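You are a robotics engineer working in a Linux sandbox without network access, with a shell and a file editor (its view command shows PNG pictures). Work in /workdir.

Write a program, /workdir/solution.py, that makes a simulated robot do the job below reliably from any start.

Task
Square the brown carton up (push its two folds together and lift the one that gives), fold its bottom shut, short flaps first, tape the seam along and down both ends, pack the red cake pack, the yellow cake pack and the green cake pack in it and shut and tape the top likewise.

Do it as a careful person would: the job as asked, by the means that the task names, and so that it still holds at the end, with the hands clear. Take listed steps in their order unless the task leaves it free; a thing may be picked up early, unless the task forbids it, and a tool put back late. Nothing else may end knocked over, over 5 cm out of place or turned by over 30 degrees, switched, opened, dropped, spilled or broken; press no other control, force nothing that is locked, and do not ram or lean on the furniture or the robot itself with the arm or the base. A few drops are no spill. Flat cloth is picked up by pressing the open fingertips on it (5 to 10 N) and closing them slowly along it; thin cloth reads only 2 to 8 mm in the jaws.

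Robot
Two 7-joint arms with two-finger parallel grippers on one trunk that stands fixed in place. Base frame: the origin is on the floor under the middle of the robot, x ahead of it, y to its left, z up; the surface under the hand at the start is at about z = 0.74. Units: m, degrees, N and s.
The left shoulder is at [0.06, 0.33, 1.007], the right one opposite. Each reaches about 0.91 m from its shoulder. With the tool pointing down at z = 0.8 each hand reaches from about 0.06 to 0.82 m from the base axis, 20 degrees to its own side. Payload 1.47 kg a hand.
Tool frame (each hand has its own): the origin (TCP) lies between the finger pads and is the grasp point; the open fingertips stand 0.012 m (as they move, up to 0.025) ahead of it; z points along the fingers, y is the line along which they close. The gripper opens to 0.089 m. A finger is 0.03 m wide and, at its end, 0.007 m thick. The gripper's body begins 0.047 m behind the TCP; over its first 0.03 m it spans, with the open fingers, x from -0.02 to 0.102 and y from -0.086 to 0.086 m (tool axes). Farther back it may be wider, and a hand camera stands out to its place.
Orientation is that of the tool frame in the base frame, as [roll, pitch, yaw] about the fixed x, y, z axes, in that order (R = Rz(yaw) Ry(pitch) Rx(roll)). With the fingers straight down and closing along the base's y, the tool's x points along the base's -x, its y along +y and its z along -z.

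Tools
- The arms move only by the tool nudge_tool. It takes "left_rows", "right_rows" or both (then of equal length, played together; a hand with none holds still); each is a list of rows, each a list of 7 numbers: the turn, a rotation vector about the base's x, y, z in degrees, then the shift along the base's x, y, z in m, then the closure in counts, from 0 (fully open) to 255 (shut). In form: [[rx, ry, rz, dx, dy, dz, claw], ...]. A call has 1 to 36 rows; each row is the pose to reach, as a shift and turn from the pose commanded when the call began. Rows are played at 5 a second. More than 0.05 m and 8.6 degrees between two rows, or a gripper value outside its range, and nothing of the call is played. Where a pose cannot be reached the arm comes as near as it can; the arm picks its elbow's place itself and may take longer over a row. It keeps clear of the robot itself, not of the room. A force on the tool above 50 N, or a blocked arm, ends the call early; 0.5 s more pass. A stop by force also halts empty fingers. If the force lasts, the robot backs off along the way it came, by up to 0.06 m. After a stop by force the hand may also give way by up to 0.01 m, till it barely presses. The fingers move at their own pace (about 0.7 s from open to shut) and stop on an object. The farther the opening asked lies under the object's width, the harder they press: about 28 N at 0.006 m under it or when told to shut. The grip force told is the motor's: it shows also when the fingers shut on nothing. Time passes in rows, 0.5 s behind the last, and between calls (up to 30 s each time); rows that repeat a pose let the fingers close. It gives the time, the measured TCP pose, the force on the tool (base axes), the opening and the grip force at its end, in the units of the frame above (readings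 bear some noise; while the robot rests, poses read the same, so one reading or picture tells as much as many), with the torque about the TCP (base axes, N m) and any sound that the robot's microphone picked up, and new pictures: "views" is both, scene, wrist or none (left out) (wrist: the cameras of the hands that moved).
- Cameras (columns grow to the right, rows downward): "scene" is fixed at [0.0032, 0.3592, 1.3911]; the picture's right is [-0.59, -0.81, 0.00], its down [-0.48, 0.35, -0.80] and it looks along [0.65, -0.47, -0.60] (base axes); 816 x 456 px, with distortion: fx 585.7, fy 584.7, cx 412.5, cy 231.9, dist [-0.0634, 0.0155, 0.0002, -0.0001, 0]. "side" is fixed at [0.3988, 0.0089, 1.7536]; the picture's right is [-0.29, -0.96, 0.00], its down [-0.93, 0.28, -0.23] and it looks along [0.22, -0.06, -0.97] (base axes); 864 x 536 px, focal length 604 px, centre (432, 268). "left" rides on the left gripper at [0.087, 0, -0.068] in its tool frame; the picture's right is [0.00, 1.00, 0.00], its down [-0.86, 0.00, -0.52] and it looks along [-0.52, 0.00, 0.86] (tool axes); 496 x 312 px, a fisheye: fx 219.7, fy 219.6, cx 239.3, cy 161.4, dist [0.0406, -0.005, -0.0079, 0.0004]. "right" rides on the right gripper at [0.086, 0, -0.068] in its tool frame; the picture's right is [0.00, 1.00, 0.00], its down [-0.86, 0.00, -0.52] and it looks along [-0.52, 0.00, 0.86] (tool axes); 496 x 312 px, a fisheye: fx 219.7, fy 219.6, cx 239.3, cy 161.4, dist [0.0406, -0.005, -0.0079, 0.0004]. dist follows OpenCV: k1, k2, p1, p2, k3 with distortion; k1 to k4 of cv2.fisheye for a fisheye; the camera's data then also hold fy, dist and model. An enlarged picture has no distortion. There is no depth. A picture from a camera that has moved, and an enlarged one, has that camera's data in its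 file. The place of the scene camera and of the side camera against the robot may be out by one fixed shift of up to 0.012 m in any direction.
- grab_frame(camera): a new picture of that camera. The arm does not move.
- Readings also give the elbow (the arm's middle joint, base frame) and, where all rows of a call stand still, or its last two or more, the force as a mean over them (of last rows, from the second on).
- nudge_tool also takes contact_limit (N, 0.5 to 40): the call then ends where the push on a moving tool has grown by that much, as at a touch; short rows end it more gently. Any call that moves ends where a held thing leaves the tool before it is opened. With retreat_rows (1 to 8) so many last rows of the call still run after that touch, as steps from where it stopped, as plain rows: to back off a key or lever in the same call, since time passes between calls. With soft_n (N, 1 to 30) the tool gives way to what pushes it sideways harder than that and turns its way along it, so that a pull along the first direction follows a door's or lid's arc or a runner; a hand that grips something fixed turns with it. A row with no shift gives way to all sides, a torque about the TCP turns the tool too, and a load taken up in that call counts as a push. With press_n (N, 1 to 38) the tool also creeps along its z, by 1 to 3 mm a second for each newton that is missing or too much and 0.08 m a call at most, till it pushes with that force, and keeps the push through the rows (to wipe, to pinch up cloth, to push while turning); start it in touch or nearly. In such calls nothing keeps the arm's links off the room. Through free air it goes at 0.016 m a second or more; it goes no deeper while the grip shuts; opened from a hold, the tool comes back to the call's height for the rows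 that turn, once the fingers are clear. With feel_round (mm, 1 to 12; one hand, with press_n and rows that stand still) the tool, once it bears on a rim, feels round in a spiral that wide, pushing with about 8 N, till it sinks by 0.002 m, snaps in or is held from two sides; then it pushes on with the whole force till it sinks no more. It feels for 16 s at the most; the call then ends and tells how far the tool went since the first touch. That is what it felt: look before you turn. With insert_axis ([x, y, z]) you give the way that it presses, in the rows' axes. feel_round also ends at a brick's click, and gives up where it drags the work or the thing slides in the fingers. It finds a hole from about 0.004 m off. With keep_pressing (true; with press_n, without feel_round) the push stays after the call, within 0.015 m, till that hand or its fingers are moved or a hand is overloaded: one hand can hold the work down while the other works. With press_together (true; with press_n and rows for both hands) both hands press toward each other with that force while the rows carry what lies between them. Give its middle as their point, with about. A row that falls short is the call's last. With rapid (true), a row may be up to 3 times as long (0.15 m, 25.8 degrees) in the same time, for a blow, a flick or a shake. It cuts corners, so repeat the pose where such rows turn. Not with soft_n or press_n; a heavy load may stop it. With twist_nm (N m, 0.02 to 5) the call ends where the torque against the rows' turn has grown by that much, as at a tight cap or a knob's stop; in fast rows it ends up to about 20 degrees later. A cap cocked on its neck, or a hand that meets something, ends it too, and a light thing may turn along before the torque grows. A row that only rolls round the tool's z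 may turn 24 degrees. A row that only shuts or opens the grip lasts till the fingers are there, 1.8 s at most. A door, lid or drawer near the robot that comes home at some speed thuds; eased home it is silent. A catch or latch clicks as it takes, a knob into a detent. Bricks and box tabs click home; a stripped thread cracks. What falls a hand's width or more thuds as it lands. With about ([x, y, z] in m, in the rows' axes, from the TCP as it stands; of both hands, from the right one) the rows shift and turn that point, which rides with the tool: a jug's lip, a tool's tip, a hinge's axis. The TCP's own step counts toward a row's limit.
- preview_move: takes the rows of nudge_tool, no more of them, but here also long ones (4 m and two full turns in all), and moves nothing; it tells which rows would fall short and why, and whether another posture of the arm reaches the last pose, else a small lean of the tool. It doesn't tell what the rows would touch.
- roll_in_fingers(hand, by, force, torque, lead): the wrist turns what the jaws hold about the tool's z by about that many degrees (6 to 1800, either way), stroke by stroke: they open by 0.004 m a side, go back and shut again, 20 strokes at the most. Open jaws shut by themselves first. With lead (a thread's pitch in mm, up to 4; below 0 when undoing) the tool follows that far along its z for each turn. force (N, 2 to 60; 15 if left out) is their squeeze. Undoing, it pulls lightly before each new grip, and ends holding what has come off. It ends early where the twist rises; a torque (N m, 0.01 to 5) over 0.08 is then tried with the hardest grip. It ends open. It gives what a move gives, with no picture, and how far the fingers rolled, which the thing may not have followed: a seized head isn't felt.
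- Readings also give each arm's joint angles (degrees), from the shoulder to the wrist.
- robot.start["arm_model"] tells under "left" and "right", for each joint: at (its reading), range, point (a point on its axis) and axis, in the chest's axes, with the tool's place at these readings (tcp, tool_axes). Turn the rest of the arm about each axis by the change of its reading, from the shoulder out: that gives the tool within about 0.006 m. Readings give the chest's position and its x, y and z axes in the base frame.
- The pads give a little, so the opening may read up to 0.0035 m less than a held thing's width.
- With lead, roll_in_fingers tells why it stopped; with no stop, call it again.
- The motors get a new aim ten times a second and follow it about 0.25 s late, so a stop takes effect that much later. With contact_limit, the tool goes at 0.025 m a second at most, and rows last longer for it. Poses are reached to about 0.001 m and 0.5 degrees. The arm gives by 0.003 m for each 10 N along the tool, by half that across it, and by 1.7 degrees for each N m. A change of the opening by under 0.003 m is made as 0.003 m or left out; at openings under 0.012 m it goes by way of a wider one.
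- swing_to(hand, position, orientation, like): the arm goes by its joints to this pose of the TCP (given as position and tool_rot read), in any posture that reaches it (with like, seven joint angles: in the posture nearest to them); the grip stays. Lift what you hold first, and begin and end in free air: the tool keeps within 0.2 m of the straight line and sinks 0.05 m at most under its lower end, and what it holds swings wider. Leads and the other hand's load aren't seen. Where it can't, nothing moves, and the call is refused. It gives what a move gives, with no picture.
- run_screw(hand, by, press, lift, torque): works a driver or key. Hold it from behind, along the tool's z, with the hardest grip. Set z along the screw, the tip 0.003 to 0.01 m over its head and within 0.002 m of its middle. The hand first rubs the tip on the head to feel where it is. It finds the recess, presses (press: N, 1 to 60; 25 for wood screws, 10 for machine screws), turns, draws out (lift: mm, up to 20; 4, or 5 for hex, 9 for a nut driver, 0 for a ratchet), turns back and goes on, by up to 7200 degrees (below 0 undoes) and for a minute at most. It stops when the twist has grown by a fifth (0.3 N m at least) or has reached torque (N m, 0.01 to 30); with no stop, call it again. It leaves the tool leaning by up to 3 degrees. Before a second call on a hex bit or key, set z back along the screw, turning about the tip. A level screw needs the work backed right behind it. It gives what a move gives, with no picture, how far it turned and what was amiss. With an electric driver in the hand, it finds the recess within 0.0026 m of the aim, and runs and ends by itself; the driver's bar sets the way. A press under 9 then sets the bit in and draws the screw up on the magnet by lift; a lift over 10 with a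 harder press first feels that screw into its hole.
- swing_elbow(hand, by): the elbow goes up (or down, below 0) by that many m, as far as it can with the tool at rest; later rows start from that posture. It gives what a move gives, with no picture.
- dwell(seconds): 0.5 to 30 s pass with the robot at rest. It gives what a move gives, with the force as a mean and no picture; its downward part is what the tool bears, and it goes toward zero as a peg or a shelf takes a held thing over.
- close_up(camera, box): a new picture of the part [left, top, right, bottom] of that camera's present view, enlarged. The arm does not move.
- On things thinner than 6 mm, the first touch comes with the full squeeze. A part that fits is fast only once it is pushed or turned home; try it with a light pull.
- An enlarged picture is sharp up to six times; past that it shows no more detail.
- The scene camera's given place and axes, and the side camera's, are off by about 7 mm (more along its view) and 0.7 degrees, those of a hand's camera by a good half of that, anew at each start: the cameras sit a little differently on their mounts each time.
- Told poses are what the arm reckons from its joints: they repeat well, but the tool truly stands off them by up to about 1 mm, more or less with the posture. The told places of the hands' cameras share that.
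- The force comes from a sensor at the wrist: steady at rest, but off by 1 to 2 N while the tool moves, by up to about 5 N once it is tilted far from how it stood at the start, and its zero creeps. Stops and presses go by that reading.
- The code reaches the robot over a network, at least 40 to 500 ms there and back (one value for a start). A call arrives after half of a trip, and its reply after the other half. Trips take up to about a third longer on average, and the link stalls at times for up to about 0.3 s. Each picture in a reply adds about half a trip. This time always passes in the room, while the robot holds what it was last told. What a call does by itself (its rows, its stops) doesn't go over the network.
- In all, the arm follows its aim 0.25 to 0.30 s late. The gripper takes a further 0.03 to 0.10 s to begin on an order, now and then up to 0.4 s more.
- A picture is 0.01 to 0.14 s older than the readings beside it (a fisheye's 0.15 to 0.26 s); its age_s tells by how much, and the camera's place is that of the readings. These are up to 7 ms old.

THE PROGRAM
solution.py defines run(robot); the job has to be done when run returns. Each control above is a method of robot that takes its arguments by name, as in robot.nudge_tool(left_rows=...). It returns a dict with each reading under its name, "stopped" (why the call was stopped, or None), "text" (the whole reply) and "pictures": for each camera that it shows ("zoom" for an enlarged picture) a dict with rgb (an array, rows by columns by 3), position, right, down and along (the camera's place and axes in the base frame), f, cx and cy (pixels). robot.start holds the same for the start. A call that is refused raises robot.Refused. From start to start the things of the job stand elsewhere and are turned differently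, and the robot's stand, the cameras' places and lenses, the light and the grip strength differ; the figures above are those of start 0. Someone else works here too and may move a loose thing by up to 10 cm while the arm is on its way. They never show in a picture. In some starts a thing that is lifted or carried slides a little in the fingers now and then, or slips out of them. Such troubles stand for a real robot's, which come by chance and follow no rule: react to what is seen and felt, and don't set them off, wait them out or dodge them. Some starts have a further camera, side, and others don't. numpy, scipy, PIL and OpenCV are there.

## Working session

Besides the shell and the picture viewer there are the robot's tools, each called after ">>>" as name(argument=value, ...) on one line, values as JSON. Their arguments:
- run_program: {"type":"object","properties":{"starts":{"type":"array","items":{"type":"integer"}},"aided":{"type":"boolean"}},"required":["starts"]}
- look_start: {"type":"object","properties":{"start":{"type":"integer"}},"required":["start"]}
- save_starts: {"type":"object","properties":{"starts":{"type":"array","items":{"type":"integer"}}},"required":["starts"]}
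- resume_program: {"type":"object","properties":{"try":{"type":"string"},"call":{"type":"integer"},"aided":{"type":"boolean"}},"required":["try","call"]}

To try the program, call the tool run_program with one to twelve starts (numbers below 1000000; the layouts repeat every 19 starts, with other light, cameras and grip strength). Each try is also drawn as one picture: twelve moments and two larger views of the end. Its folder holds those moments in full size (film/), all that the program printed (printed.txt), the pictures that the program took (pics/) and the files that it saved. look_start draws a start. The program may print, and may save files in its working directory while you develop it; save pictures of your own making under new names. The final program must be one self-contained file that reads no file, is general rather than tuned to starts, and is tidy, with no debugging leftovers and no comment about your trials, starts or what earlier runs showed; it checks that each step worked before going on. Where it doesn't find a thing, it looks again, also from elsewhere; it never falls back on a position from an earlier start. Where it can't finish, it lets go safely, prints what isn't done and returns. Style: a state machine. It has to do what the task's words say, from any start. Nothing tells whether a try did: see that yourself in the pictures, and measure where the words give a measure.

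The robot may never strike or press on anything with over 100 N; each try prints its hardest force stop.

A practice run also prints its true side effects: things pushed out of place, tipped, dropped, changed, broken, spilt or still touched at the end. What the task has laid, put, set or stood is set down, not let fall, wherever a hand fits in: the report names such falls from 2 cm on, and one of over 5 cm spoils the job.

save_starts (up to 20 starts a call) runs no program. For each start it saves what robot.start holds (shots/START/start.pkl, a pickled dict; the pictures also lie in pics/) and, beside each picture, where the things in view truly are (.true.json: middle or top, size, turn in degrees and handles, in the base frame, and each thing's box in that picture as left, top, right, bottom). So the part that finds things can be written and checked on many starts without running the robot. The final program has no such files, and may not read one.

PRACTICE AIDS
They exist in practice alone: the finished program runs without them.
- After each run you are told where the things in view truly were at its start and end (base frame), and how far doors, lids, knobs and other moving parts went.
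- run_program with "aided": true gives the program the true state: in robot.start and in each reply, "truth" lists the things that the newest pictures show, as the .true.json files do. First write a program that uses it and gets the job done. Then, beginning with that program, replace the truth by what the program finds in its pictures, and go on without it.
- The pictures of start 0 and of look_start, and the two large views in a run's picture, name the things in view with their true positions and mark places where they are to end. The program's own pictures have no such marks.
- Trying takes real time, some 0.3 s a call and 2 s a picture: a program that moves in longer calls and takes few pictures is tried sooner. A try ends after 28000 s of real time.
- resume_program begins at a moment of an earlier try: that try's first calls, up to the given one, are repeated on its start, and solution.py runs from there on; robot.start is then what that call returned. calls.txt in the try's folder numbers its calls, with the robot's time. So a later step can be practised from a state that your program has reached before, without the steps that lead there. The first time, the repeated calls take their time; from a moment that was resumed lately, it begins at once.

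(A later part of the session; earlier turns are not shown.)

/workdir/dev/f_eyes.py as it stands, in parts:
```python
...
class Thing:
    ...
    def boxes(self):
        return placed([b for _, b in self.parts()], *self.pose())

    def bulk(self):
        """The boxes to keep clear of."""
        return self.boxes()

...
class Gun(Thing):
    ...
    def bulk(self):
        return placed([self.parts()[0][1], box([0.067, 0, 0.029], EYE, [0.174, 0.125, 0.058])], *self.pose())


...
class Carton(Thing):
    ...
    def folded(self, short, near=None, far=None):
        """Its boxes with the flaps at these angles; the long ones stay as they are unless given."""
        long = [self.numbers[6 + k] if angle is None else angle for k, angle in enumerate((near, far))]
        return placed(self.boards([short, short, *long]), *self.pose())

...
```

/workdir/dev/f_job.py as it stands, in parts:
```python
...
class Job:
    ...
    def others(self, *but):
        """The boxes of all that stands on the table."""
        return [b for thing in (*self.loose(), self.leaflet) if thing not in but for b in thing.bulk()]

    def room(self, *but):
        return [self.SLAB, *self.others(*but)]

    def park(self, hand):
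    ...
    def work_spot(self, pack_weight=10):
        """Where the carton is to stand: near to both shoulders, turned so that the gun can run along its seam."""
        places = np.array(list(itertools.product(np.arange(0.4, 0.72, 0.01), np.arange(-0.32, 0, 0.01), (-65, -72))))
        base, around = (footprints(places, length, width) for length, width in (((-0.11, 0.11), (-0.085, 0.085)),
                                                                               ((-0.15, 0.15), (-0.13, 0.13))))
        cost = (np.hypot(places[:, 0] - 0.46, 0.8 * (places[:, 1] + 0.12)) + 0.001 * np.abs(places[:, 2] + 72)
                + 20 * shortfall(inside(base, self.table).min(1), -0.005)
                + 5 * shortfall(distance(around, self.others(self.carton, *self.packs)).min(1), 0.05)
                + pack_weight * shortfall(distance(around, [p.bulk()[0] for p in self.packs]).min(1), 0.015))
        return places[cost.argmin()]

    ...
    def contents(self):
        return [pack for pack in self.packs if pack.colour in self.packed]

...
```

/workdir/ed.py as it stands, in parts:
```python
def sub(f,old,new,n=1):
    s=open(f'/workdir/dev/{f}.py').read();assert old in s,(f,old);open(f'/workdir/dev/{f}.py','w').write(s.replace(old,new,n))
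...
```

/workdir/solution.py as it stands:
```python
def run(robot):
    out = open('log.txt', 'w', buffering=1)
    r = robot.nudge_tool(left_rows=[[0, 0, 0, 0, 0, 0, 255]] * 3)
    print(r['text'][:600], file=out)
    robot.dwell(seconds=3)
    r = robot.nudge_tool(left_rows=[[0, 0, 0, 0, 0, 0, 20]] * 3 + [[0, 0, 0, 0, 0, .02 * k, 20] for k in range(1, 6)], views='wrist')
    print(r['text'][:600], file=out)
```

```bash
cd /workdir && sed -n 441,890p dev/f_job.py
```

```text
                       right=[shifted(right, z * Z - s * along) for s, z in ((0, 0), (0.007, 0), (0.011, 0), (0.018, 0.02))])
            require(hands.push('right', -along, zero) > 2, 'the folds are not felt between the hands')
        else:
            hands.move(0.03, left=[at_fold('left', begin, -0.7)], right=[at_fold('right', begin, -0.7, -0.004)])
        hands.move(0.08, **{h: [at_fold(h, a) for a in angles[:5]] for h in HANDS})
        require(1 < hands.push('right', -along, zero) < 18, 'the fold does not give')
        hands.move(0.08, **{h: [at_fold(h, a) for a in angles[5:]] for h in HANDS})
        hands.move(0.12, left=over)
        hands.press('left', -Z, 4, hands.force('left'))
        hands.move(0.1, right=[shifted(hands.aim['right'], s * along + z * Z) for s, z in ((0.005, 0.005), (0.01, 0.01), (0.11, 0.09))])
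        self.shear(on_top, 93, 133, 4)
        self.carton = Carton(False, False, *self.carton.numbers[:3], 82, give=(20, 2))
        return 'true_up'

    def true_up(self):
        """Draw the walls over, one way or the other, till they rest at right angles."""
        hands, carton = self.hands, self.carton
        self.look(carton)
        angle, (along, _) = carton.numbers[3], carton.level_axes()
        if abs(angle - 90) < 2.5 + 0.7 * self.count['shears']:
            return 'turn_over'
        self.count['shears'] += 1
        end, x = (135, -0.03) if angle < 90 else (62, 0.03)

        def make(facing, tilt):
            out = turn(Z, facing) @ -along
            R = frame(lean(out, tilt), out)
            return [self.top_wall_pose(R, a, z, x) for a, z in ((angle, 0.05), (angle, 0.005), (90, 0), (end, 0))]

        way = hands.plan('left', itertools.product((0, -25, 25, 50), (20, 33, 45)), make, self.room(carton),
                         [self.sheared(a) for a in (angle, angle, 90, end)])
        self.approach(left=way)
        self.confirm(carton, 'left')
        hands.move(0.08, left=way.poses[1:2])
        hands.press('left', -Z, 4, hands.force('left'))
        self.shear(way.poses[0].R, angle, end, min(3 * self.count['shears'] ** 2, 30) if end > 90 else 1, x)
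        carton.numbers[3] = 90
        return 'true_up'

    # ------------------------------------------------------------------------------------------ turning over

    def carry(self, after, tip):
        """Take the carton between both hands by its end walls, tip its top away by that angle, and set it down."""
        hands, carton = self.hands, self.carton
        along, boxes, begin, end = carton.level_axes()[0], carton.boxes(), carton.middle(), after.middle()
        high, lift = (TABLE + 0.175, 0.02) if tip else (begin[2] + 0.006, 0.004)

        def stage(f, z):
            spin = turn(Z, f * (after.numbers[2] - carton.numbers[2])) @ turn(along, -tip * f)
            return np.array([*(begin + f * (end - begin))[:2], z]), spin

        stages = [(stage(0, begin[2]), gap) for gap in (0.045, 0.012, -0.005)]
        stages += [(stage(f, np.interp(f, [0, 0.3, 0.7, 1], [begin[2] + lift, high, high, end[2] + lift + 0.005])), -0.005)
                   for f in (0, 0.1, 0.2, 0.3, 0.5, 0.7, 0.8, 0.9, 1)]
        stages += [(stage(1, end[2] + z), gap) for z, gap in ((0.008, -0.005), (-0.001, -0.005), (-0.001, 0.012), (0.01, 0.045))]
        near = [placed(boxes, spin, at - spin @ begin) for (at, spin), _ in stages]
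        ways = {}
        for hand, out in zip(HANDS, (-along, along)):
            def make(raised, begun, side):
                up = turn(along, begun) @ Z
                R = frame(-out * cos(raised) - up * sin(raised), side * up)
                grip = edge_at(out * (LENGTH / 2 + BOARD) + 0.008 * up, R, side, 85)
                return [Pose(at + spin @ (grip.p + gap * out), spin @ R, 85) for (at, spin), gap in stages]

            options = itertools.product((25, 35, 45, 55, 63), (15, 30, 45, 60, 70, 80) if tip else (-20, 0, 20), (-1, 1))
            ways[hand] = hands.plan(hand, options, make, self.room(carton, *self.contents()), near)
        self.approach(**ways)
        self.confirm(carton, *HANDS)

        def both(speed, part):
            hands.move(speed, **{h: ways[h].poses[part] for h in HANDS})

        def squeeze(along):
            return hands.push('left', along, zeros['left']) + hands.push('right', -along, zeros['right'])

        both(0.1, slice(1, 2))
        zeros = {h: hands.force(h) for h in HANDS}
        both(0.03, slice(2, 3))
        require(squeeze(along) > 5, 'the carton is not felt between the hands')
        self.carton, self.former = after, [carton]
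        both(0.09, slice(3, -3))
        require(squeeze(after.level_axes()[0]) > 5, 'the carton has left the hands')
        self.former = []
        both(0.02, slice(-3, -2))
        both(0.03, slice(-2, -1))
        both(0.1, slice(-1, None))

    def turn_over(self):
        """A quarter turn: first to stand bottom up, then to lie on its side again, and at last to stand upright."""
        carton, (x, y, yaw) = self.carton, self.work_spot()
        if carton.standing:
            self.carry(Carton(False, False, x, y, yaw - 15, carton.numbers[3], (90,) * 4, give=(2, 2)), 90)
            self.look(self.carton)
            return 'turn_over'
        self.carry(Carton(True, carton.is_shut(), x, y, yaw, 180 - carton.numbers[3]), 90)
        return 'spread_flaps' if carton.is_shut() else 'fold_short'

    # ------------------------------------------------------------------------------------------ flaps

    def expect(self, flaps, give):
        """Note the angles at which the flaps should be now, and by how much they may be off."""
        self.carton = Carton(True, self.carton.other_end_shut, *self.carton.numbers[:4], flaps, (2, give))

    def fold_short(self):
        """Push both short flaps in at once, well past level, so that they stay low."""
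        hands, carton = self.hands, self.carton
        self.look(carton)
        along, across = carton.level_axes()
        headroom = carton.hinge(LEFT)[0][2] - max([TABLE, *(corners(p.boxes())[:, 2].max() for p in self.contents())])
        first = min(carton.numbers[4:6].min(), 0) - 18
        deepest = 90 + np.degrees(np.arcsin(min((headroom - 0.008) / FLAP, sin(34))))
        angles = (first, 0, 30, 60, 90, deepest)

        def path(hand, angles, early, late, nearer, facing):
            flap, out = (LEFT, -along) if hand == 'left' else (RIGHT, along)
            return [flap_pose(carton, flap, a, frame(lean(out, np.interp(a, [60, 130], [early, late]), -across, nearer),
                                                     turn(Z, facing) @ out), 225) for a in angles]

        ways = hands.pair(*(hands.plans(hand, itertools.product((20, 35), (10, 20, 30), (0, 15, 30), (0, -40, 40, -80, 80)),
                                        lambda *option: path(hand, angles, *option), self.room(carton),
                                        [carton.folded(a + 8) for a in angles]) for hand in HANDS))
        paths = {h: path(h, np.linspace(first, deepest, 15), *ways[h].option) for h in HANDS}
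        self.approach(**ways)
        self.confirm(carton, *HANDS)
        zeros = {h: hands.force(h) for h in HANDS}
        hands.move(0.08, **paths)
        hands.wait(6)
        felt = [np.linalg.norm(hands.force(h) - zeros[h]) for h in HANDS]
        hands.move(0.1, **{h: [*paths[h][-2:5:-1], shifted(paths[h][6], 0.07 * Z)] for h in HANDS})
        self.expect((65, 65, *carton.numbers[6:]), (8, 8, 4, 4))
        require(min(felt) > 1.2, 'a short flap was not felt')
        return 'fold_long'

    def fold_long(self):
        """The right hand holds the short flaps down while the left folds the near flap; then it folds the far one."""
        hands, carton = self.hands, self.carton
        self.look(carton)
        (along, across), room = carton.level_axes(), self.room(carton)
        hinges = (carton.hinge(LEFT)[0] + carton.hinge(RIGHT)[0]) / 2

        def crosswise(z, toward):
            return frame(z, np.cross(along, z) * np.sign(np.cross(along, z) @ toward))

        def hold(right, far, side, offset):
            R = crosswise(lean(along, right, across, far), side * across)
            p = hinges + offset * across + Z * (0.004 - 0.05 * sin(right)) - R[:, 2] * fingertip(0)
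            return [Pose(p - back * R[:, 2], R, 0) for back in (0.11, 0.05, -0.008)]

        swung = [carton.folded(115, a)[8 + NEAR] for a in (30, 60, 90)]
        holders = hands.plans('right', itertools.product((0, 8), (-8, 0, 8, 16), (-1, 1), (0.025, 0.035, 0.045)), hold, room,
                              [carton.folded(115)] * 2 + [[*carton.folded(115), *swung]])
        begin = carton.numbers[4 + NEAR]
        by_edge = not carton.other_end_shut
        angles = np.linspace(begin if by_edge else begin - 15, 90, 11)

        def fold_near(nearer, left, aside):
            R, (hinge, inward) = crosswise(lean(-across, nearer, -along, left), -across), carton.hinge(NEAR)
            poses = [flap_pose(carton, NEAR, a, R, 255, aside=aside) for a in angles]
            if by_edge:
                for k, a in enumerate(angles):
                    edge = hinge + aside * along + (Z * cos(a) + inward * sin(a)) * (FLAP - np.interp(a, [25, 45], [0.004, 0.002]))
                    poses[k] = shifted(poses[k], np.interp(a, [40, 65], [1, 0]) * (edge - R[:, 2] * fingertip(255) - poses[k].p))
            return [shifted(poses[0], 0.03 * Z), *poses]

        folders = hands.plans('left', itertools.product((20, 30, 40), (0, 10, 20, 30, 40), (0, -0.02)), fold_near, room,
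                              [carton.folded(100, max(a, begin) + 3) for a in (begin, *angles)])
        folder, holder = hands.pair(folders, holders).values()
        far_angles = np.linspace(carton.numbers[4 + FAR] - 15, 90, 9)

        def fold_far(farther, right, facing):
            R = frame(lean(across, farther, along, right), turn(Z, facing) @ across)
            return [flap_pose(carton, FAR, a, R, 225, aside=folder.option[2]) for a in far_angles]

        closer = hands.plan('right', itertools.product((0, 10, 20), (0, 15, 30), (0, -45, -90, -135, 45)), fold_far, room,
                            [carton.folded(90, 90, max(a, far_angles[0] + 15) + 5) for a in far_angles], [folder.balls[-1]] * 9)
        self.approach(left=folder, right=holder)
        self.confirm(carton, *HANDS)
        zeros = {h: hands.force(h) for h in HANDS}
        hands.move(0.08, right=holder.poses[1:])
        require(hands.push('right', -Z, zeros['right']) > 1.2, 'the short flaps are not felt under the right hand')
        hands.move(0.05, left=folder.poses[1:])
        hands.move(0.1, right=holder.poses[1::-1])
        hands.press('left', -Z, 9, zeros['left'])
        hands.travel('right', closer, [*room, *carton.folded(90, 90)])
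        zeros['right'] = hands.force('right')
        hands.move(0.06, right=closer.poses[1:])
        hands.press('right', -Z, 7, zeros['right'])
        hands.wait(10)
        hands.move(0.1, **{h: [shifted(hands.aim[h], z * Z + c * s * across) for z, c in ((0.04, 0.015), (0.08, 0.05), (0.12, 0.06))]
                           for h, s in zip(HANDS, (-1, 1))})
        self.expect((87, 87, 50, 50), (2, 2, 15, 15))
        return 'take_gun'

    # ------------------------------------------------------------------------------------------ taping

    def grasp_gun(self):
        """Take the gun by its handle, with the palm behind it."""
        gun, held = self.gun, Held(self.gun, 'right', [-0.075, -0.0175, 0.03], 48)
        self.look(gun, ['right'], (60, 90, 120, 150))
        way = self.hands.plan('right', [()], lambda: [held.hand_for(*gun.pose(), 60, z) for z in (0.1, 0.055, 0)],
                              self.room(gun), seeds=80)
        self.pick_up(held, way, 255)

    def take_gun(self):
        self.look(self.carton)
        require(self.carton.numbers[6:].min() > 25, 'a long flap stands up again')
        self.grasp_gun()
        return 'tape'

    def lay(self, seam, stations, inward, zero):
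        """Roll the tape on from the first of these stations to the last; again and harder if it is not heard to unroll."""
        hands = self.hands
        while True:
            hands.heard = ''
            hands.press('right', inward, self.roller_force, zero, seam.give(stations[0], inward))
            for last, station in zip(stations, stations[1:]):
                give = seam.give(station, inward)
                depth = (hands.aim['right'].p - seam.pose(last).p) @ inward + self.roller_force * (give - seam.give(last, inward))
                hands.move(0.035, right=[shifted(seam.pose(station), depth * inward)])
                hands.press('right', inward, self.roller_force, zero, give)
            if 'rip' in hands.heard or self.roller_force > 8:
                return
            self.roller_force += 1
            hands.move(0.05, right=[shifted(seam.pose(station), -0.004 * inward) for station in stations[::-1]])

    def tape(self):
        """One strip: up the right wall, along the seam and down the left wall, while the left hand holds the flaps."""
        hands, carton = self.hands, self.carton
        across, room, shut = carton.level_axes()[1], self.room(carton, *self.contents()), carton.folded(90, 90, 90)
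        self.feel()
        ways = [w._replace(score=w.score + 0.03 * w.option[0]) for w in hands.plans(
            'right', [(112,), (100,), (88,)], lambda rake: Seam(carton, self.held, rake).route(), room, seeds=80)]
        require(ways, 'the gun has no clear way along the seam')
        way = max(ways, key=lambda w: w.score)
        seam = Seam(carton, self.held, *way.option)
        ahead = seam.ahead

        def pin(s, toward, tilt, facing):
            out = turn(Z, toward) @ ahead
            R = frame(lean(out, tilt), turn(Z, facing) @ out)
            return [tips_on(seam.point(s, z) + (0.05 + z / 3) * across, Z, R, 225) for z in (0.04, 0.004, 0)]

        def straddle(s, tilt, side):
            R = frame(lean(ahead, tilt), side * ahead)
            return [tips_on(seam.point(s, z), Z, R, claw) for z, claw in ((0.1, 0), (0.05, 20), (0.02, 95), (0, 95))]

        second = hands.plan('left', itertools.product((-0.03, 0, 0.03, 0.06), (-40, -55, -70, -90), (25, 38, 50), (0, 180)),
                            pin, room, [shut] * 3, [np.vstack(way.balls[6:])] * 3)
        first = hands.plan('left', itertools.product((0.06, 0.075), (25, 35, 45), (-1, 1)), straddle, room,
                           [carton.folded(90, a, a) for a in (50, 50, 75, 90)], [np.vstack(way.balls[:7])] * 4, second.postures[0])
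        self.approach(left=first, right=way)
        self.confirm(carton, 'left')
        self.feel()
        zero = hands.force('left')
        hands.move(0.06, left=first.poses[1:])
        hands.press('left', -Z, 20, zero)

        hands.move(0.08, right=[*seam.route()[:2], seam.pose(seam.up[0], -0.004)])
        self.lay(seam, seam.up, ahead, hands.force('right'))
        hands.move(0.04, right=[seam.pose(seam.up[1], -0.002), seam.pose(seam.up[1], 0, 0.017), seam.pose(seam.over[0], -0.007, 0.004),
                                seam.pose(seam.over[0], 0, 0.004)])
        zero = hands.force('right')
        self.lay(seam, seam.over[:3], -Z, zero)
        hands.shift('left', 0.05 * Z + 0.02 * ahead, 0.06)
        hands.travel('left', second, [*room, *shut])
        hands.move(0.06, left=second.poses[1:2])
        hands.press('left', -Z, 20, hands.force('left'))
        self.lay(seam, seam.over[2:], -Z, zero)
        hands.move(0.04, right=[seam.pose(seam.over[-1], 0.012, 0.002), seam.pose(seam.down[0], 0.003, 0.016), seam.pose(seam.down[0], 0.004)])
        self.lay(seam, seam.down, -ahead, hands.force('right'))
        hands.move(0.05, right=[seam.pose(seam.down[1], 0.005), *seam.route()[-2:]])
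        for extra in (0.13, 0.16):
            if 'snap' not in hands.heard:
                hands.move(0.05, right=[seam.pose(seam.down[1], 0.05, extra)])
        hands.move(0.08, left=second.poses[:1])
        self.expect((90,) * 4, (1, 1, 8, 8))
        return 'return_gun'

    def return_gun(self):
        self.park('left')
        self.put_back()
        return 'check_tape'

    def check_tape(self):
        """The flaps have to lie flat, with tape all along the seam and down both end walls; else another strip follows."""
        carton, along = self.carton, self.carton.level_axes()[0]
        self.watch(tilts=(20, 30), left=(carton.middle(), bearing(-along) + np.array([-15, 0, 15])),
                   right=(carton.middle(), -bearing(along) + np.array([0, 20, 40])))
        views = self.views(*HANDS)
        sighting = self.sight(views, carton)
        require(sighting.found() and sighting.is_shut(), 'the carton is not seen shut')
        carton.become(sighting)
        (along, across), top = carton.level_axes(), carton.middle() + (LONG_HINGE + BOARD / 2) * Z
        seam = top + np.linspace(-0.096, 0.096, 12)[:, None] * along
        taped = [*np.any([view.shows_tape(seam, across) for view in views], axis=0)]
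        for view, out in zip(views, (-along, along)):
            taped += [*view.shows_tape(top + (LENGTH / 2 + BOARD) * out - np.array([[0.016], [0.028], [0.04]]) * Z, across)]
        print('taped', np.array(taped, int))
        self.count['strips', self.ends_taped] += 1
        if not all(taped) and self.count['strips', self.ends_taped] < 3:
            self.roller_force = min(self.roller_force + 1, 8.5)
            return 'take_gun'
        if not all(taped):
            print('Not done: the tape is not seen to stick all along its way')
        self.ends_taped = 1 + carton.other_end_shut
        return 'done' if carton.other_end_shut else 'turn_over'

    # ------------------------------------------------------------------------------------------ packing

    def spread_flaps(self):
        """Bend both long flaps outward, so that the hand and its camera fit in between them."""
        hands, carton = self.hands, self.carton
        self.look(carton)
        if carton.numbers[6:].max() < -15 or self.count['spreads'] >= 3:
            return 'check_packs'
        self.count['spreads'] += 1
        along, across = carton.level_axes()

        def plans(hand, flap, out, side):
            begin = carton.numbers[4 + flap]
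            angles = np.linspace(begin + 12, -45 - 8 * self.count['spreads'], 7)

            def make(early, late, sideways, facing):
                poses = [flap_pose(carton, flap, a, frame(lean(out, np.interp(a, [-55, 10], [late, early]), side, sideways),
                                                          turn(Z, facing) @ out), 255, -1, 0.012 * side @ along) for a in angles]
                return [shifted(poses[0], 0.06 * Z), *poses]

            return hands.plans(hand, itertools.product((-8, 0), (0, 15), (15, 25, 35), (0, -45, 45, -90, 90)), make,
                               self.room(carton), [carton.folded(0, min(a, begin), min(a, begin)) for a in (begin, *angles)])

        ways = hands.pair(plans('left', NEAR, -across, -along), plans('right', FAR, across, along))
        self.approach(**ways)
        self.confirm(carton, *HANDS)
        hands.move(0.06, **{h: ways[h].poses[1:] for h in HANDS})
        hands.wait(2)
        hands.move(0.06, **{h: ways[h].poses[-2::-1] for h in HANDS})
        self.expect((*carton.numbers[4:6], -24, -24), (4, 4, 12, 12))
        return 'spread_flaps'

    def contents(self):
        return [pack for pack in self.packs if pack.colour in self.packed]

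    def note_pack(self, pack):
        """Note whether a pack lies in the carton, and where."""
        along, across = (axis @ (pack.middle() - self.carton.middle()) for axis in self.carton.level_axes())
        self.packed.pop(pack.colour, None)
        if abs(along) < LENGTH / 2 and abs(across) < WIDTH / 2:
            self.packed[pack.colour] = along
        pack.floor = 2 * BOARD * (pack.colour in self.packed)

    def in_the_way(self):
        """The packs in the carton that leave too little room in its middle, each with the end (-1, 1) that it belongs at."""
        packs = sorted(self.contents(), key=lambda pack: self.packed[pack.colour])
        ends = (-1, 1) if len(packs) == 2 else [np.sign(s) for s in self.packed.values()]
        return [(pack, end) for pack, end in zip(packs, ends) if end * self.packed[pack.colour] - pack.size[1] / 2 < 0.04]

    def check_packs(self):
        """See how the packs lie in the carton."""
        carton = self.carton
        views = self.look(carton, tilts=(0, 8))
        for pack in self.contents():
            place = carton.middle() + self.packed[pack.colour] * carton.level_axes()[0]
            pack.numbers = np.array([*place[:2], carton.numbers[2] + 90])
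        for pack in self.contents():
            sighting = self.sight(views, pack)
            if sighting.found():
                pack.become(sighting)
            elif not pack.looks_right(views):
                self.look(pack, any_shape=True)
            self.note_pack(pack)
        if len(self.packed) == len(self.packs):
            return 'fold_short'
        return 'push_pack' if self.in_the_way() and self.count['pushes', len(self.packed)] < 3 else 'pack'

    def push_pack(self):
        """With shut fingers, push a pack to its end of the carton, and a little more, as the carton may slide along."""
        hands, carton, (pack, end) = self.hands, self.carton, self.in_the_way()[0]
        self.count['pushes', len(self.packed)] += 1
        along, across = carton.level_axes()
        askew = abs(wrap(pack.numbers[2] - carton.numbers[2] + 90, 180))
        behind = pack.size[1] / 2 + 0.014 + 0.0005 * askew
        stroke = LENGTH / 2 - pack.size[1] - 0.0065 + behind - end * self.packed[pack.colour]

        def make(side, pitch, aside):
            R = frame(lean(-side * across, pitch), side * across)
            tips = pack.middle() - end * behind * along + aside * across - R[:, 2] * fingertip(255)
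            return [Pose(tips + end * s * along + z * Z, R, 255) for s, z in ((0, 0.19), (0, 0.035), (0, 0), (stroke, 0))]

        way = hands.plan('left', itertools.product((-1, 1), (10, 17, 24), (0, -0.008, 0.008)), make,
                         self.room(carton, *self.contents()), [carton.boxes()] * 4)
        self.approach(left=way)
        self.confirm(carton, *HANDS)
        hands.move(0.08, left=way.poses[1:2])
        require(not hands.move(0.03, touch=5, left=way.poses[2:3]), f'the fingers do not go down beside the {pack.name}')
        further = end * (0.016 if len(self.packed) == 1 else 0.005) * along
        hands.move(0.04, left=[shifted(way.poses[3], further)])
        hands.move(0.08, left=[shifted(way.poses[3], further - 0.03 * end * along + z * Z) for z in (0, 0.19)])
        self.packed[pack.colour] = end * (LENGTH - pack.size[1]) / 2
        return 'check_packs'

    def pack(self):
        """Put the next pack into the carton, crosswise and near to its middle."""
        hands, carton = self.hands, self.carton
        pack = next(pack for pack in self.packs if pack.colour not in self.packed)
        self.look(pack, ['left'], (60, 90, 120, 150))
        places = list(self.packed.values())
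        s = np.mean(places) if len(places) == 2 else -0.018 if sum(places) > 0 else 0.018
        floor = carton.middle() + s * carton.level_axes()[0] - (SHORT_HINGE - BOARD / 2) * Z
        wide, opened, closed = (claw_for(pack.size[1] + gap) for gap in (0.024, 0.014, -0.004))

        def grasp(pitch, offset):
            return Held(pack, 'left', [offset, 0, pack.size[2] - 0.003], pitch)

        def way_in(held, side, claw):
            return [held.hand_for(turn(Z, carton.numbers[2] + side * 90), floor, claw, z) for z in (0.2, 0.13, 0.07, 0.012, 0)]

        place = hands.plan('left', itertools.product((-1, 1), (12, 18, 24), (0, -0.012, 0.012)),
                           lambda side, *how: way_in(grasp(*how), side, opened),
                           self.room(carton, *self.contents(), pack), [carton.boxes()] * 5)
        side, held = place.option[0], grasp(*place.option[1:])
        picks = hands.plans('left', [(0,), (180,)], lambda spin: [
            held.hand_for(turn(Z, pack.numbers[2] + spin), pack.pose()[1], wide, z) for z in (0.09, 0.04, 0)],
            self.room(pack), seeds=60)
        if not picks:
            self.slide_pack(pack, lambda body: shortfall(0.58 - self.reach('left', body.mean(1)), 0)
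                            + shortfall(distance(body, self.others(pack)).min(1), 0.06))
            return 'pack'
        pack.numbers[2] += picks[0].option[0]
        self.pick_up(held, picks[0], closed)
        self.approach(left=place._replace(poses=way_in(held, side, closed)))
        self.confirm(carton, *HANDS)
        self.feel()
        above, *_, down = way_in(held, side, closed)
        hands.move(0.06, left=[above])
        touched = hands.move(0.03, touch=3.5, left=[shifted(down, -0.012 * Z)])
        require(touched and hands.aim['left'].p[2] < down.p[2] + 0.012, f'the {pack.name} does not come to rest on the floor')
        self.unload()
        self.packed[pack.colour], pack.floor = s, 2 * BOARD
        pack.numbers = np.array([*floor[:2], carton.numbers[2] + 90])
        hands.grip('left', opened)
        hands.move(0.08, left=[above._replace(claw=opened)])
        return 'check_packs'


def run(robot):
    Job(robot).run()
```

```bash
cd /workdir && cat dev/f_dbg.py go.py lg.sh ed.py
```

```text
# ======== practice shim
import sys, builtins, pickle, base64, zlib, time, traceback
np.set_printoptions(precision=3, suppress=True, linewidth=200)
_log = open('log.txt', 'w', buffering=1)
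_dump = open('dump.pkl', 'wb')
def print(*a): builtins.print(*a, file=_log)
def plain(o):
    if isinstance(o, (Thing, Camera)): return ('@', type(o).__name__, {k: plain(v) for k, v in o.__dict__.items() if k not in ('marks', 'kinds')})
    if isinstance(o, Pose): return ('@', 'Pose', tuple(o))
    if type(o) is dict: return {k: plain(v) for k, v in o.items()}
    if type(o) is list: return [plain(v) for v in o]
    return o
def unplain(o):
    if type(o) is tuple and len(o) == 3 and isinstance(o[0], str) and o[0] == '@':
        if o[1] == 'Pose': return Pose(*o[2])
        c = globals()[o[1]]; x = c.__new__(c); d = unplain(o[2]); x.__dict__.update(d)
        if isinstance(x, Pack): x.name, x.grip_width = x.colour + ' pack', x.size[1]
        if isinstance(x, Thing): Thing.__init__(x, *d['numbers']); x.__dict__.update(d)
        return x
    if type(o) is dict: return {k: unplain(v) for k, v in o.items()}
    if type(o) is list: return [unplain(v) for v in o]
    return o
def true_carton(T):
    T = {n.replace('brown carton ', ''): t for n, t in T.items() if 'carton' in n and 'leaf' not in n}
    ang = lambda n: np.radians(T[n]['now'])
    th = [ang(n) for n in ('left wall', 'right wall') if n in T] + [np.pi - ang(n) for n in ('back wall',) if n in T]
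    if not th: return ''
    th = th[0]; d = .08 * np.array([np.cos(th), 0, np.sin(th)])
    M = {'brown carton': -d - .0015 * Z, 'back wall': d + .0015 * Z, 'left wall': -.1065 * X, 'right wall': .1065 * X}
    for w, c, n, hy in (('front', M['brown carton'], Z, .0457), ('back', M['back wall'], -Z, .0457), ('left', M['left wall'], np.cross(Y, d / .08), .0417), ('right', M['right wall'], -np.cross(Y, d / .08), .0417)):
        for e, s in (('bottom', -1), ('top', 1)):
            k = f'{w} {e} flap'
            if k in T: M[k] = c + s * hy * Y + .0407 * (s * Y * np.cos(ang(k)) + n * np.sin(ang(k)))
    ks = [k for k in M if k in T]
    if len(ks) < 3: return ''
    A = np.array([M[k] for k in ks]); B = np.array([T[k]['centre'] for k in ks])
    R = Rotation.align_vectors(B - B.mean(0), A - A.mean(0))[0].as_matrix(); C = B.mean(0) - R @ A.mean(0)
    O = C - R @ (d * X)
    return 'C%s O%s yaw %.1f up %s tilt %.1f th %.1f ' % (C, O[:2], bearing(R[:, 0]), R[2].round(0), np.degrees(np.arccos(min(1, np.abs(R[2]).max()))), np.degrees(th)) + ' '.join(''.join(x[0] for x in n.split()[:2]) + '=%.0f' % T[n]['now'] for n in sorted(T) if 'flap' in n and abs(T[n]['now']) > .5)
class Spy:
    def __init__(s, robot, n): s.r, s.n, s.start, s.Refused, s.truth, s.t = robot, n, dict(robot.start), robot.Refused, {}, 0
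    def __getattr__(s, name):
        def call(**k):
            try: r = getattr(s.r, name)(**k)
            except s.Refused as e:
                print(f'      refused {name} {k.get("hand")}: {str(e)[:150]}'); raise
            s.n += 1; s.t = r.get('time_s', s.t)
            s.truth.update({t['name']: t for t in r.get('truth') or []})
            extra = ' '.join(f'{a}={str(v)[:160]}' for a, v in r.items() if v and (a in ('stopped', 'heard') or 'short' in a))
            if name == 'nudge_tool' or extra:
                print(f'      [{s.n}] {name[:5]} t={s.t:.0f}', *(f"{h[0].upper()}{np.array(r[h + '_position'])} F{np.round(r[h + '_force'], 1)} w{r[h + '_width']:.4f} g{r[h + '_finger_force']:.0f}" for h in HANDS if h + '_rows' in k or k.get('hand') == h), extra)
            if name == 'grab_frame': s.pic[k['camera']] = s.n
            return r
        return call
    pic = {}
class Halt(Exception): pass
def tell(t): return f'{getattr(t, "colour", type(t).__name__)}{t.numbers.round(4) if len(t.numbers) < 4 else t.numbers[:2].round(4)}{"" if len(t.numbers) < 4 else t.numbers[2:].round(1)} q{t.quality:.2f}/{t.seen}'
def snapshot(job):
    return plain({k: v for k, v in job.__dict__.items() if k != 'hands' and not callable(v)}), plain({k: getattr(job.hands, k) for k in ('aim', 'load')})
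def run(robot):
    snap = pickle.loads(zlib.decompress(base64.b64decode(SNAP))) if 'SNAP' in globals() else None
    spy = Spy(robot, snap['n'] if snap else 0)
    if snap: spy.start.update(snap['model'])
    model = {k: spy.start[k] for k in ('arm_model', 'chest axes', 'chest position')}
    job = Job(spy); stops = dict(globals().get('STOP', {}))
    if snap:
        job.__dict__.update(unplain(snap['job'][0])); job.hands.__dict__.update(unplain(snap['job'][1]))
        same = {t.name: t for t in (job.carton, job.gun, *job.packs)}
        if job.held: job.held.thing = same[job.held.thing.name]
        if job.slipped: job.slipped = same[job.slipped.name]
    def put(**k): pickle.dump(k, _dump); _dump.flush()
    def state(name):
        f = getattr(job, name)
        def g():
            print(f'== {name} call {spy.n} t={spy.t:.0f} cpu={time.process_time():.0f}')
            put(kind='state', state=name, n=spy.n, model=model, job=snapshot(job))
            if name in stops:
                stops[name] -= 1
                if stops[name] < 0: raise Halt
            return f()
        setattr(job, name, g)
    for name in STATES: state(name)
    views, sight, plan, pair, feel = job.views, job.sight, job.hands.plan, job.hands.pair, job.feel
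    def v(*h):
        spy.truth = {}; V = views(*h)
        put(kind='views', n={x: spy.pic[x] for x in h}, balls=np.vstack([job.hands.balls(x) for x in HANDS]), job=snapshot(job), truth=spy.truth, pictures={x: {k: a for k, a in w.picture.items() if k != 'rgb'} for x, w in zip(h, V)})
        if spy.truth: print('   true', [spy.pic[x] for x in h], true_carton(spy.truth), *(f"{n.split()[0]}{t['centre']}{t['yaw']:.0f}" for n, t in spy.truth.items() if 'pack' in n or 'gun' in n))
        return V
    def u(V, thing, *a, **k):
        r = sight(V, thing, *a, **k)
        if thing is job.carton or r.found() or sys._getframe(1).f_locals.get('other') is not thing: print('   fit', tell(r))
        return r
    def fl():
        feel(); print('   feel', job.held.numbers.round(4), f'q{job.held.quality:.2f}/{job.held.seen}')
    job.feel = fl
    def show(h, w):
        if len(w.poses) > 1: print('    plan', h, w.option, w.margins.round(1), w.postures[0].round(0))
    def p(h, *a, **k):
        w = plan(h, *a, **k); show(h, w); return w
    def pr(*a):
        c = pair(*a)
        for h in c: show(h, c[h])
        return c
    swing = job.hands.swing
    def sw(h, q, *a, **k):
        H = job.hands; q0 = H.joints(h); t0 = spy.t; B = H.arms[h].balls(np.linspace(q0, q, 30), H.aim[h].claw, H.load[h])
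        gaps = (distance(B[..., :3], job.room()) - B[..., 3]).min(), ball_gap(B, H.balls(OTHER[h])).min()
        try: swing(h, q, *a, **k)
        finally:
            off = np.abs(H.joints(h) - q).max()
            if off > 3 or min(gaps) < .015 or 'SWINGS' in globals(): print(f'      [{spy.n}] swing {h} {q0.round(0)} -> {q.round(0)} {spy.t - t0:.1f}s gaps {gaps[0]:.3f} {gaps[1]:.3f}', f'GOT {H.joints(h).round(0)}' * int(off > 3))
    job.hands.swing = sw
    job.views, job.sight, job.hands.plan, job.hands.pair = v, u, p, pr
    try: job.run(*([snap['state']] if snap else []))
    except Halt: pass
    except Exception: print(traceback.format_exc()[-1500:])
    print(f'== end call {spy.n} t={spy.t:.0f} cpu={time.process_time():.0f}', *map(tell, [*job.loose(), job.leaflet]), *(c.numbers for c in job.cameras.values()), dict(job.count))
    put(kind='state', state='end', n=spy.n, model=model, job=snapshot(job))
STATES = 'survey make_room bring_carton square true_up turn_over fold_short fold_long take_gun tape return_gun check_tape spread_flaps check_packs push_pack pack recover take_stock'.split()
#!/usr/bin/env python3
"""go.py [RUN:STATE[:k]] [-sSTATE[:skip]]  -> solution.py with the shim; prints the call to resume from"""
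import sys,glob,pickle,zlib,base64,os,py_compile
def load(run):
    out=[]
    with open(glob.glob(f'/workdir/runs/{run}*')[0]+'/dump.pkl','rb') as f:
        while True:
            try: out.append(pickle.load(f))
            except EOFError: return out
if __name__=='__main__':
    s=''.join(open(f'/workdir/dev/f_{f}.py').read() for f in 'head eyes arm hands job dbg'.split());stop={}
    for a in sys.argv[1:]:
        if a.startswith('-s'): n,*k=a[2:].split(':');stop[n]=int(k[0]) if k else 0
        elif a.startswith('-x'): s+=open(f'/workdir/dev/{a[2:]}.py').read()
        else:
            run,state,*k=a.split(':');d=[x for x in load(run) if x['kind']=='state' and x['state']==state][int(k[0]) if k else 0]
            if len(k)>1: d['state']=k[1]
            s+='SNAP=%r\n'%base64.b64encode(zlib.compress(pickle.dumps(d)));print('resume',os.path.basename(glob.glob(f'/workdir/runs/{run}*')[0]),'call',d['n'])
    open('/workdir/solution.py','w').write(s+f'STOP={stop}\n');py_compile.compile('/workdir/solution.py',doraise=True)
#!/bin/bash
# lg.sh RUN [from-regex] : compact log
d=$(ls -d /workdir/runs/$1*); sed -n "/${2:-==}/,\$p" $d/log.txt | sed 's/O\[[^]]*\] yaw/yaw/; s/up \[[^]]*\] //; s/  */ /g; s/\[ /[/g; s/ \]/]/g; s/nudge //; s/stopped=stopped in row/STOP row/; s/the force on the tool changed by as much as was asked/touch/; s/; the commanded pose.*//'
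def sub(f,old,new,n=1):
    s=open(f'/workdir/dev/{f}.py').read();assert old in s,(f,old);open(f'/workdir/dev/{f}.py','w').write(s.replace(old,new,n))
def between(f,a,b,new):
    s=open(f'/workdir/dev/{f}.py').read();i=s.index(a);k=s.index(b,i) if b else len(s);open(f'/workdir/dev/{f}.py','w').write(s[:i]+new+s[k:])
```

```bash
cd /workdir && python3 - <<'E'
from ed import *
sub('f_job',"""    def room(self, *but):
        return [self.SLAB, *self.others(*but)]""","""    def room(self, *but):
        \"\"\"The boxes for the arms to keep clear of.\"\"\"
        return [self.SLAB, *self.others(*but, *self.contents())]""")
sub('f_job',"self.room(carton, *self.contents()), near)","self.room(carton), near)")
sub('f_job',"self.room(carton, *self.contents()), carton.folded(90, 90, 90)","self.room(carton), carton.folded(90, 90, 90)")
sub('f_job',"self.room(carton, *self.contents()), [carton.boxes()] * 4)","self.room(carton), [carton.boxes()] * 4)")
sub('f_job',"self.room(carton, *self.contents(), pack)","self.room(carton, pack)")
sub('f_job',"[p.bulk()[0] for p in self.packs]).min(1)","[p.bulk()[0] for p in self.packs if p.colour not in self.packed]).min(1)")
E
./go.py 041:pack:0:check_packs -stake_gun
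```

```text
resume 041_start0 call 360
```

>>> resume_program(try="041_start0", call=360, aided=true)

```text
start 0: the program ran to its end; ended at 1105 s after 287 calls; force stops 0; side effects: none; picture: runs/043_start0/film.png
truly, at the start (base frame, m): brown carton middle [0.583, -0.168, 0.742], turned -117.0 degrees; red cake pack middle [0.583, 0.136, 0.759], turned -107.0 degrees; brown carton inside top [0.547, -0.15, 0.823], turned -117.0 degrees; yellow cake pack middle [0.624, 0.28, 0.759], turned -2.0 degrees; green cake pack middle [0.728, 0.133, 0.759], turned 178.0 degrees; brown carton back bottom flap middle [0.433, -0.271, 0.751], turned to 0.0 degrees (shut 90.0, open 0.0); brown carton right bottom flap middle [0.425, -0.295, 0.745], turned to -0.0 degrees (shut 90.0, open 0.0); brown carton front bottom flap middle [0.506, -0.128, 0.742], turned to 0.0 degrees (shut 90.0, open 0.0); brown carton back wall middle [0.51, -0.31, 0.751], turned to 178.0 degrees (shut 90.0, open 0.0); brown carton left bottom flap middle [0.521, -0.108, 0.748], turned to 0.0 degrees (shut 90.0, open 0.0); brown carton left wall middle [0.594, -0.145, 0.748], turned to 2.0 degrees (shut 90.0, open 0.0); brown carton back top flap middle [0.587, -0.349, 0.751], turned to 0.0 degrees (shut 90.0, open 0.0); brown carton front top flap middle [0.66, -0.207, 0.742], turned to 0.0 degrees (shut 90.0, open 0.0); brown carton left top flap middle [0.668, -0.183, 0.748], turned to 0.0 degrees (shut 90.0, open 0.0)
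truly, at the end (base frame, m): brown carton middle [0.574, -0.097, 0.787], turned -70.0 degrees; red cake pack middle [0.502, -0.142, 0.765], turned -159.0 degrees; yellow cake pack middle [0.626, 0.279, 0.759], turned -1.0 degrees; green cake pack middle [0.728, 0.133, 0.759], turned 178.0 degrees; brown carton right top flap middle [0.535, -0.227, 0.87], turned to -0.0 degrees (shut 90.0, open 0.0); brown carton back top flap middle [0.402, -0.162, 0.869], turned to -28.7 degrees (shut 90.0, open 0.0); brown carton right wall middle [0.534, -0.227, 0.787], turned to 89.6 degrees (shut 90.0, open 0.0); blue tape gun middle [0.686, -0.49, 0.769], turned 0.0 degrees; brown carton left top flap middle [0.46, -0.026, 0.87], turned to 0.0 degrees (shut 90.0, open 0.0); brown carton back wall middle [0.421, -0.155, 0.787], turned to 90.4 degrees (shut 90.0, open 0.0); brown carton right bottom flap middle [0.52, -0.189, 0.745], turned to 89.8 degrees (shut 90.0, open 0.0); brown carton front top flap middle [0.587, -0.093, 0.871], turned to -19.5 degrees (shut 90.0, open 0.0); brown carton left wall middle [0.46, -0.026, 0.787], turned to 89.6 degrees (shut 90.0, open 0.0); brown carton back bottom flap middle [0.459, -0.141, 0.742], turned to 90.1 degrees (shut 90.0, open 0.0); brown carton front bottom flap middle [0.536, -0.112, 0.742], turned to 90.1 degrees (shut 90.0, open 0.0); brown carton left bottom flap middle [0.474, -0.064, 0.745], turned to 89.8 degrees (shut 90.0, open 0.0)
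truly, parts that move: brown carton back bottom flap turns from 90 (shut) to 0 (open) degrees: 0 at the start, 0 to 90.3 on the way, 90.1 at the end; brown carton right bottom flap turns from 90 (shut) to 0 (open) degrees: -0 at the start, -0 to 90 on the way, 89.8 at the end; brown carton front bottom flap turns from 90 (shut) to 0 (open) degrees: 0 at the start, 0 to 90.3 on the way, 90.1 at the end; brown carton back wall turns from 90 (shut) to 0 (open) degrees: 178 at the start, 90.4 to 178 on the way, 90.4 at the end; brown carton left bottom flap turns from 90 (shut) to 0 (open) degrees: 0 at the start, 0 to 90 on the way, 89.8 at the end; brown carton left wall turns from 90 (shut) to 0 (open) degrees: 2 at the start, 2 to 89.6 on the way, 89.6 at the end; brown carton back top flap turns from 90 (shut) to 0 (open) degrees: 0 at the start, -55.3 to 1.7 on the way, -28.7 at the end; brown carton front top flap turns from 90 (shut) to 0 (open) degrees: 0 at the start, -40.1 to 0.4 on the way, -19.5 at the end
```

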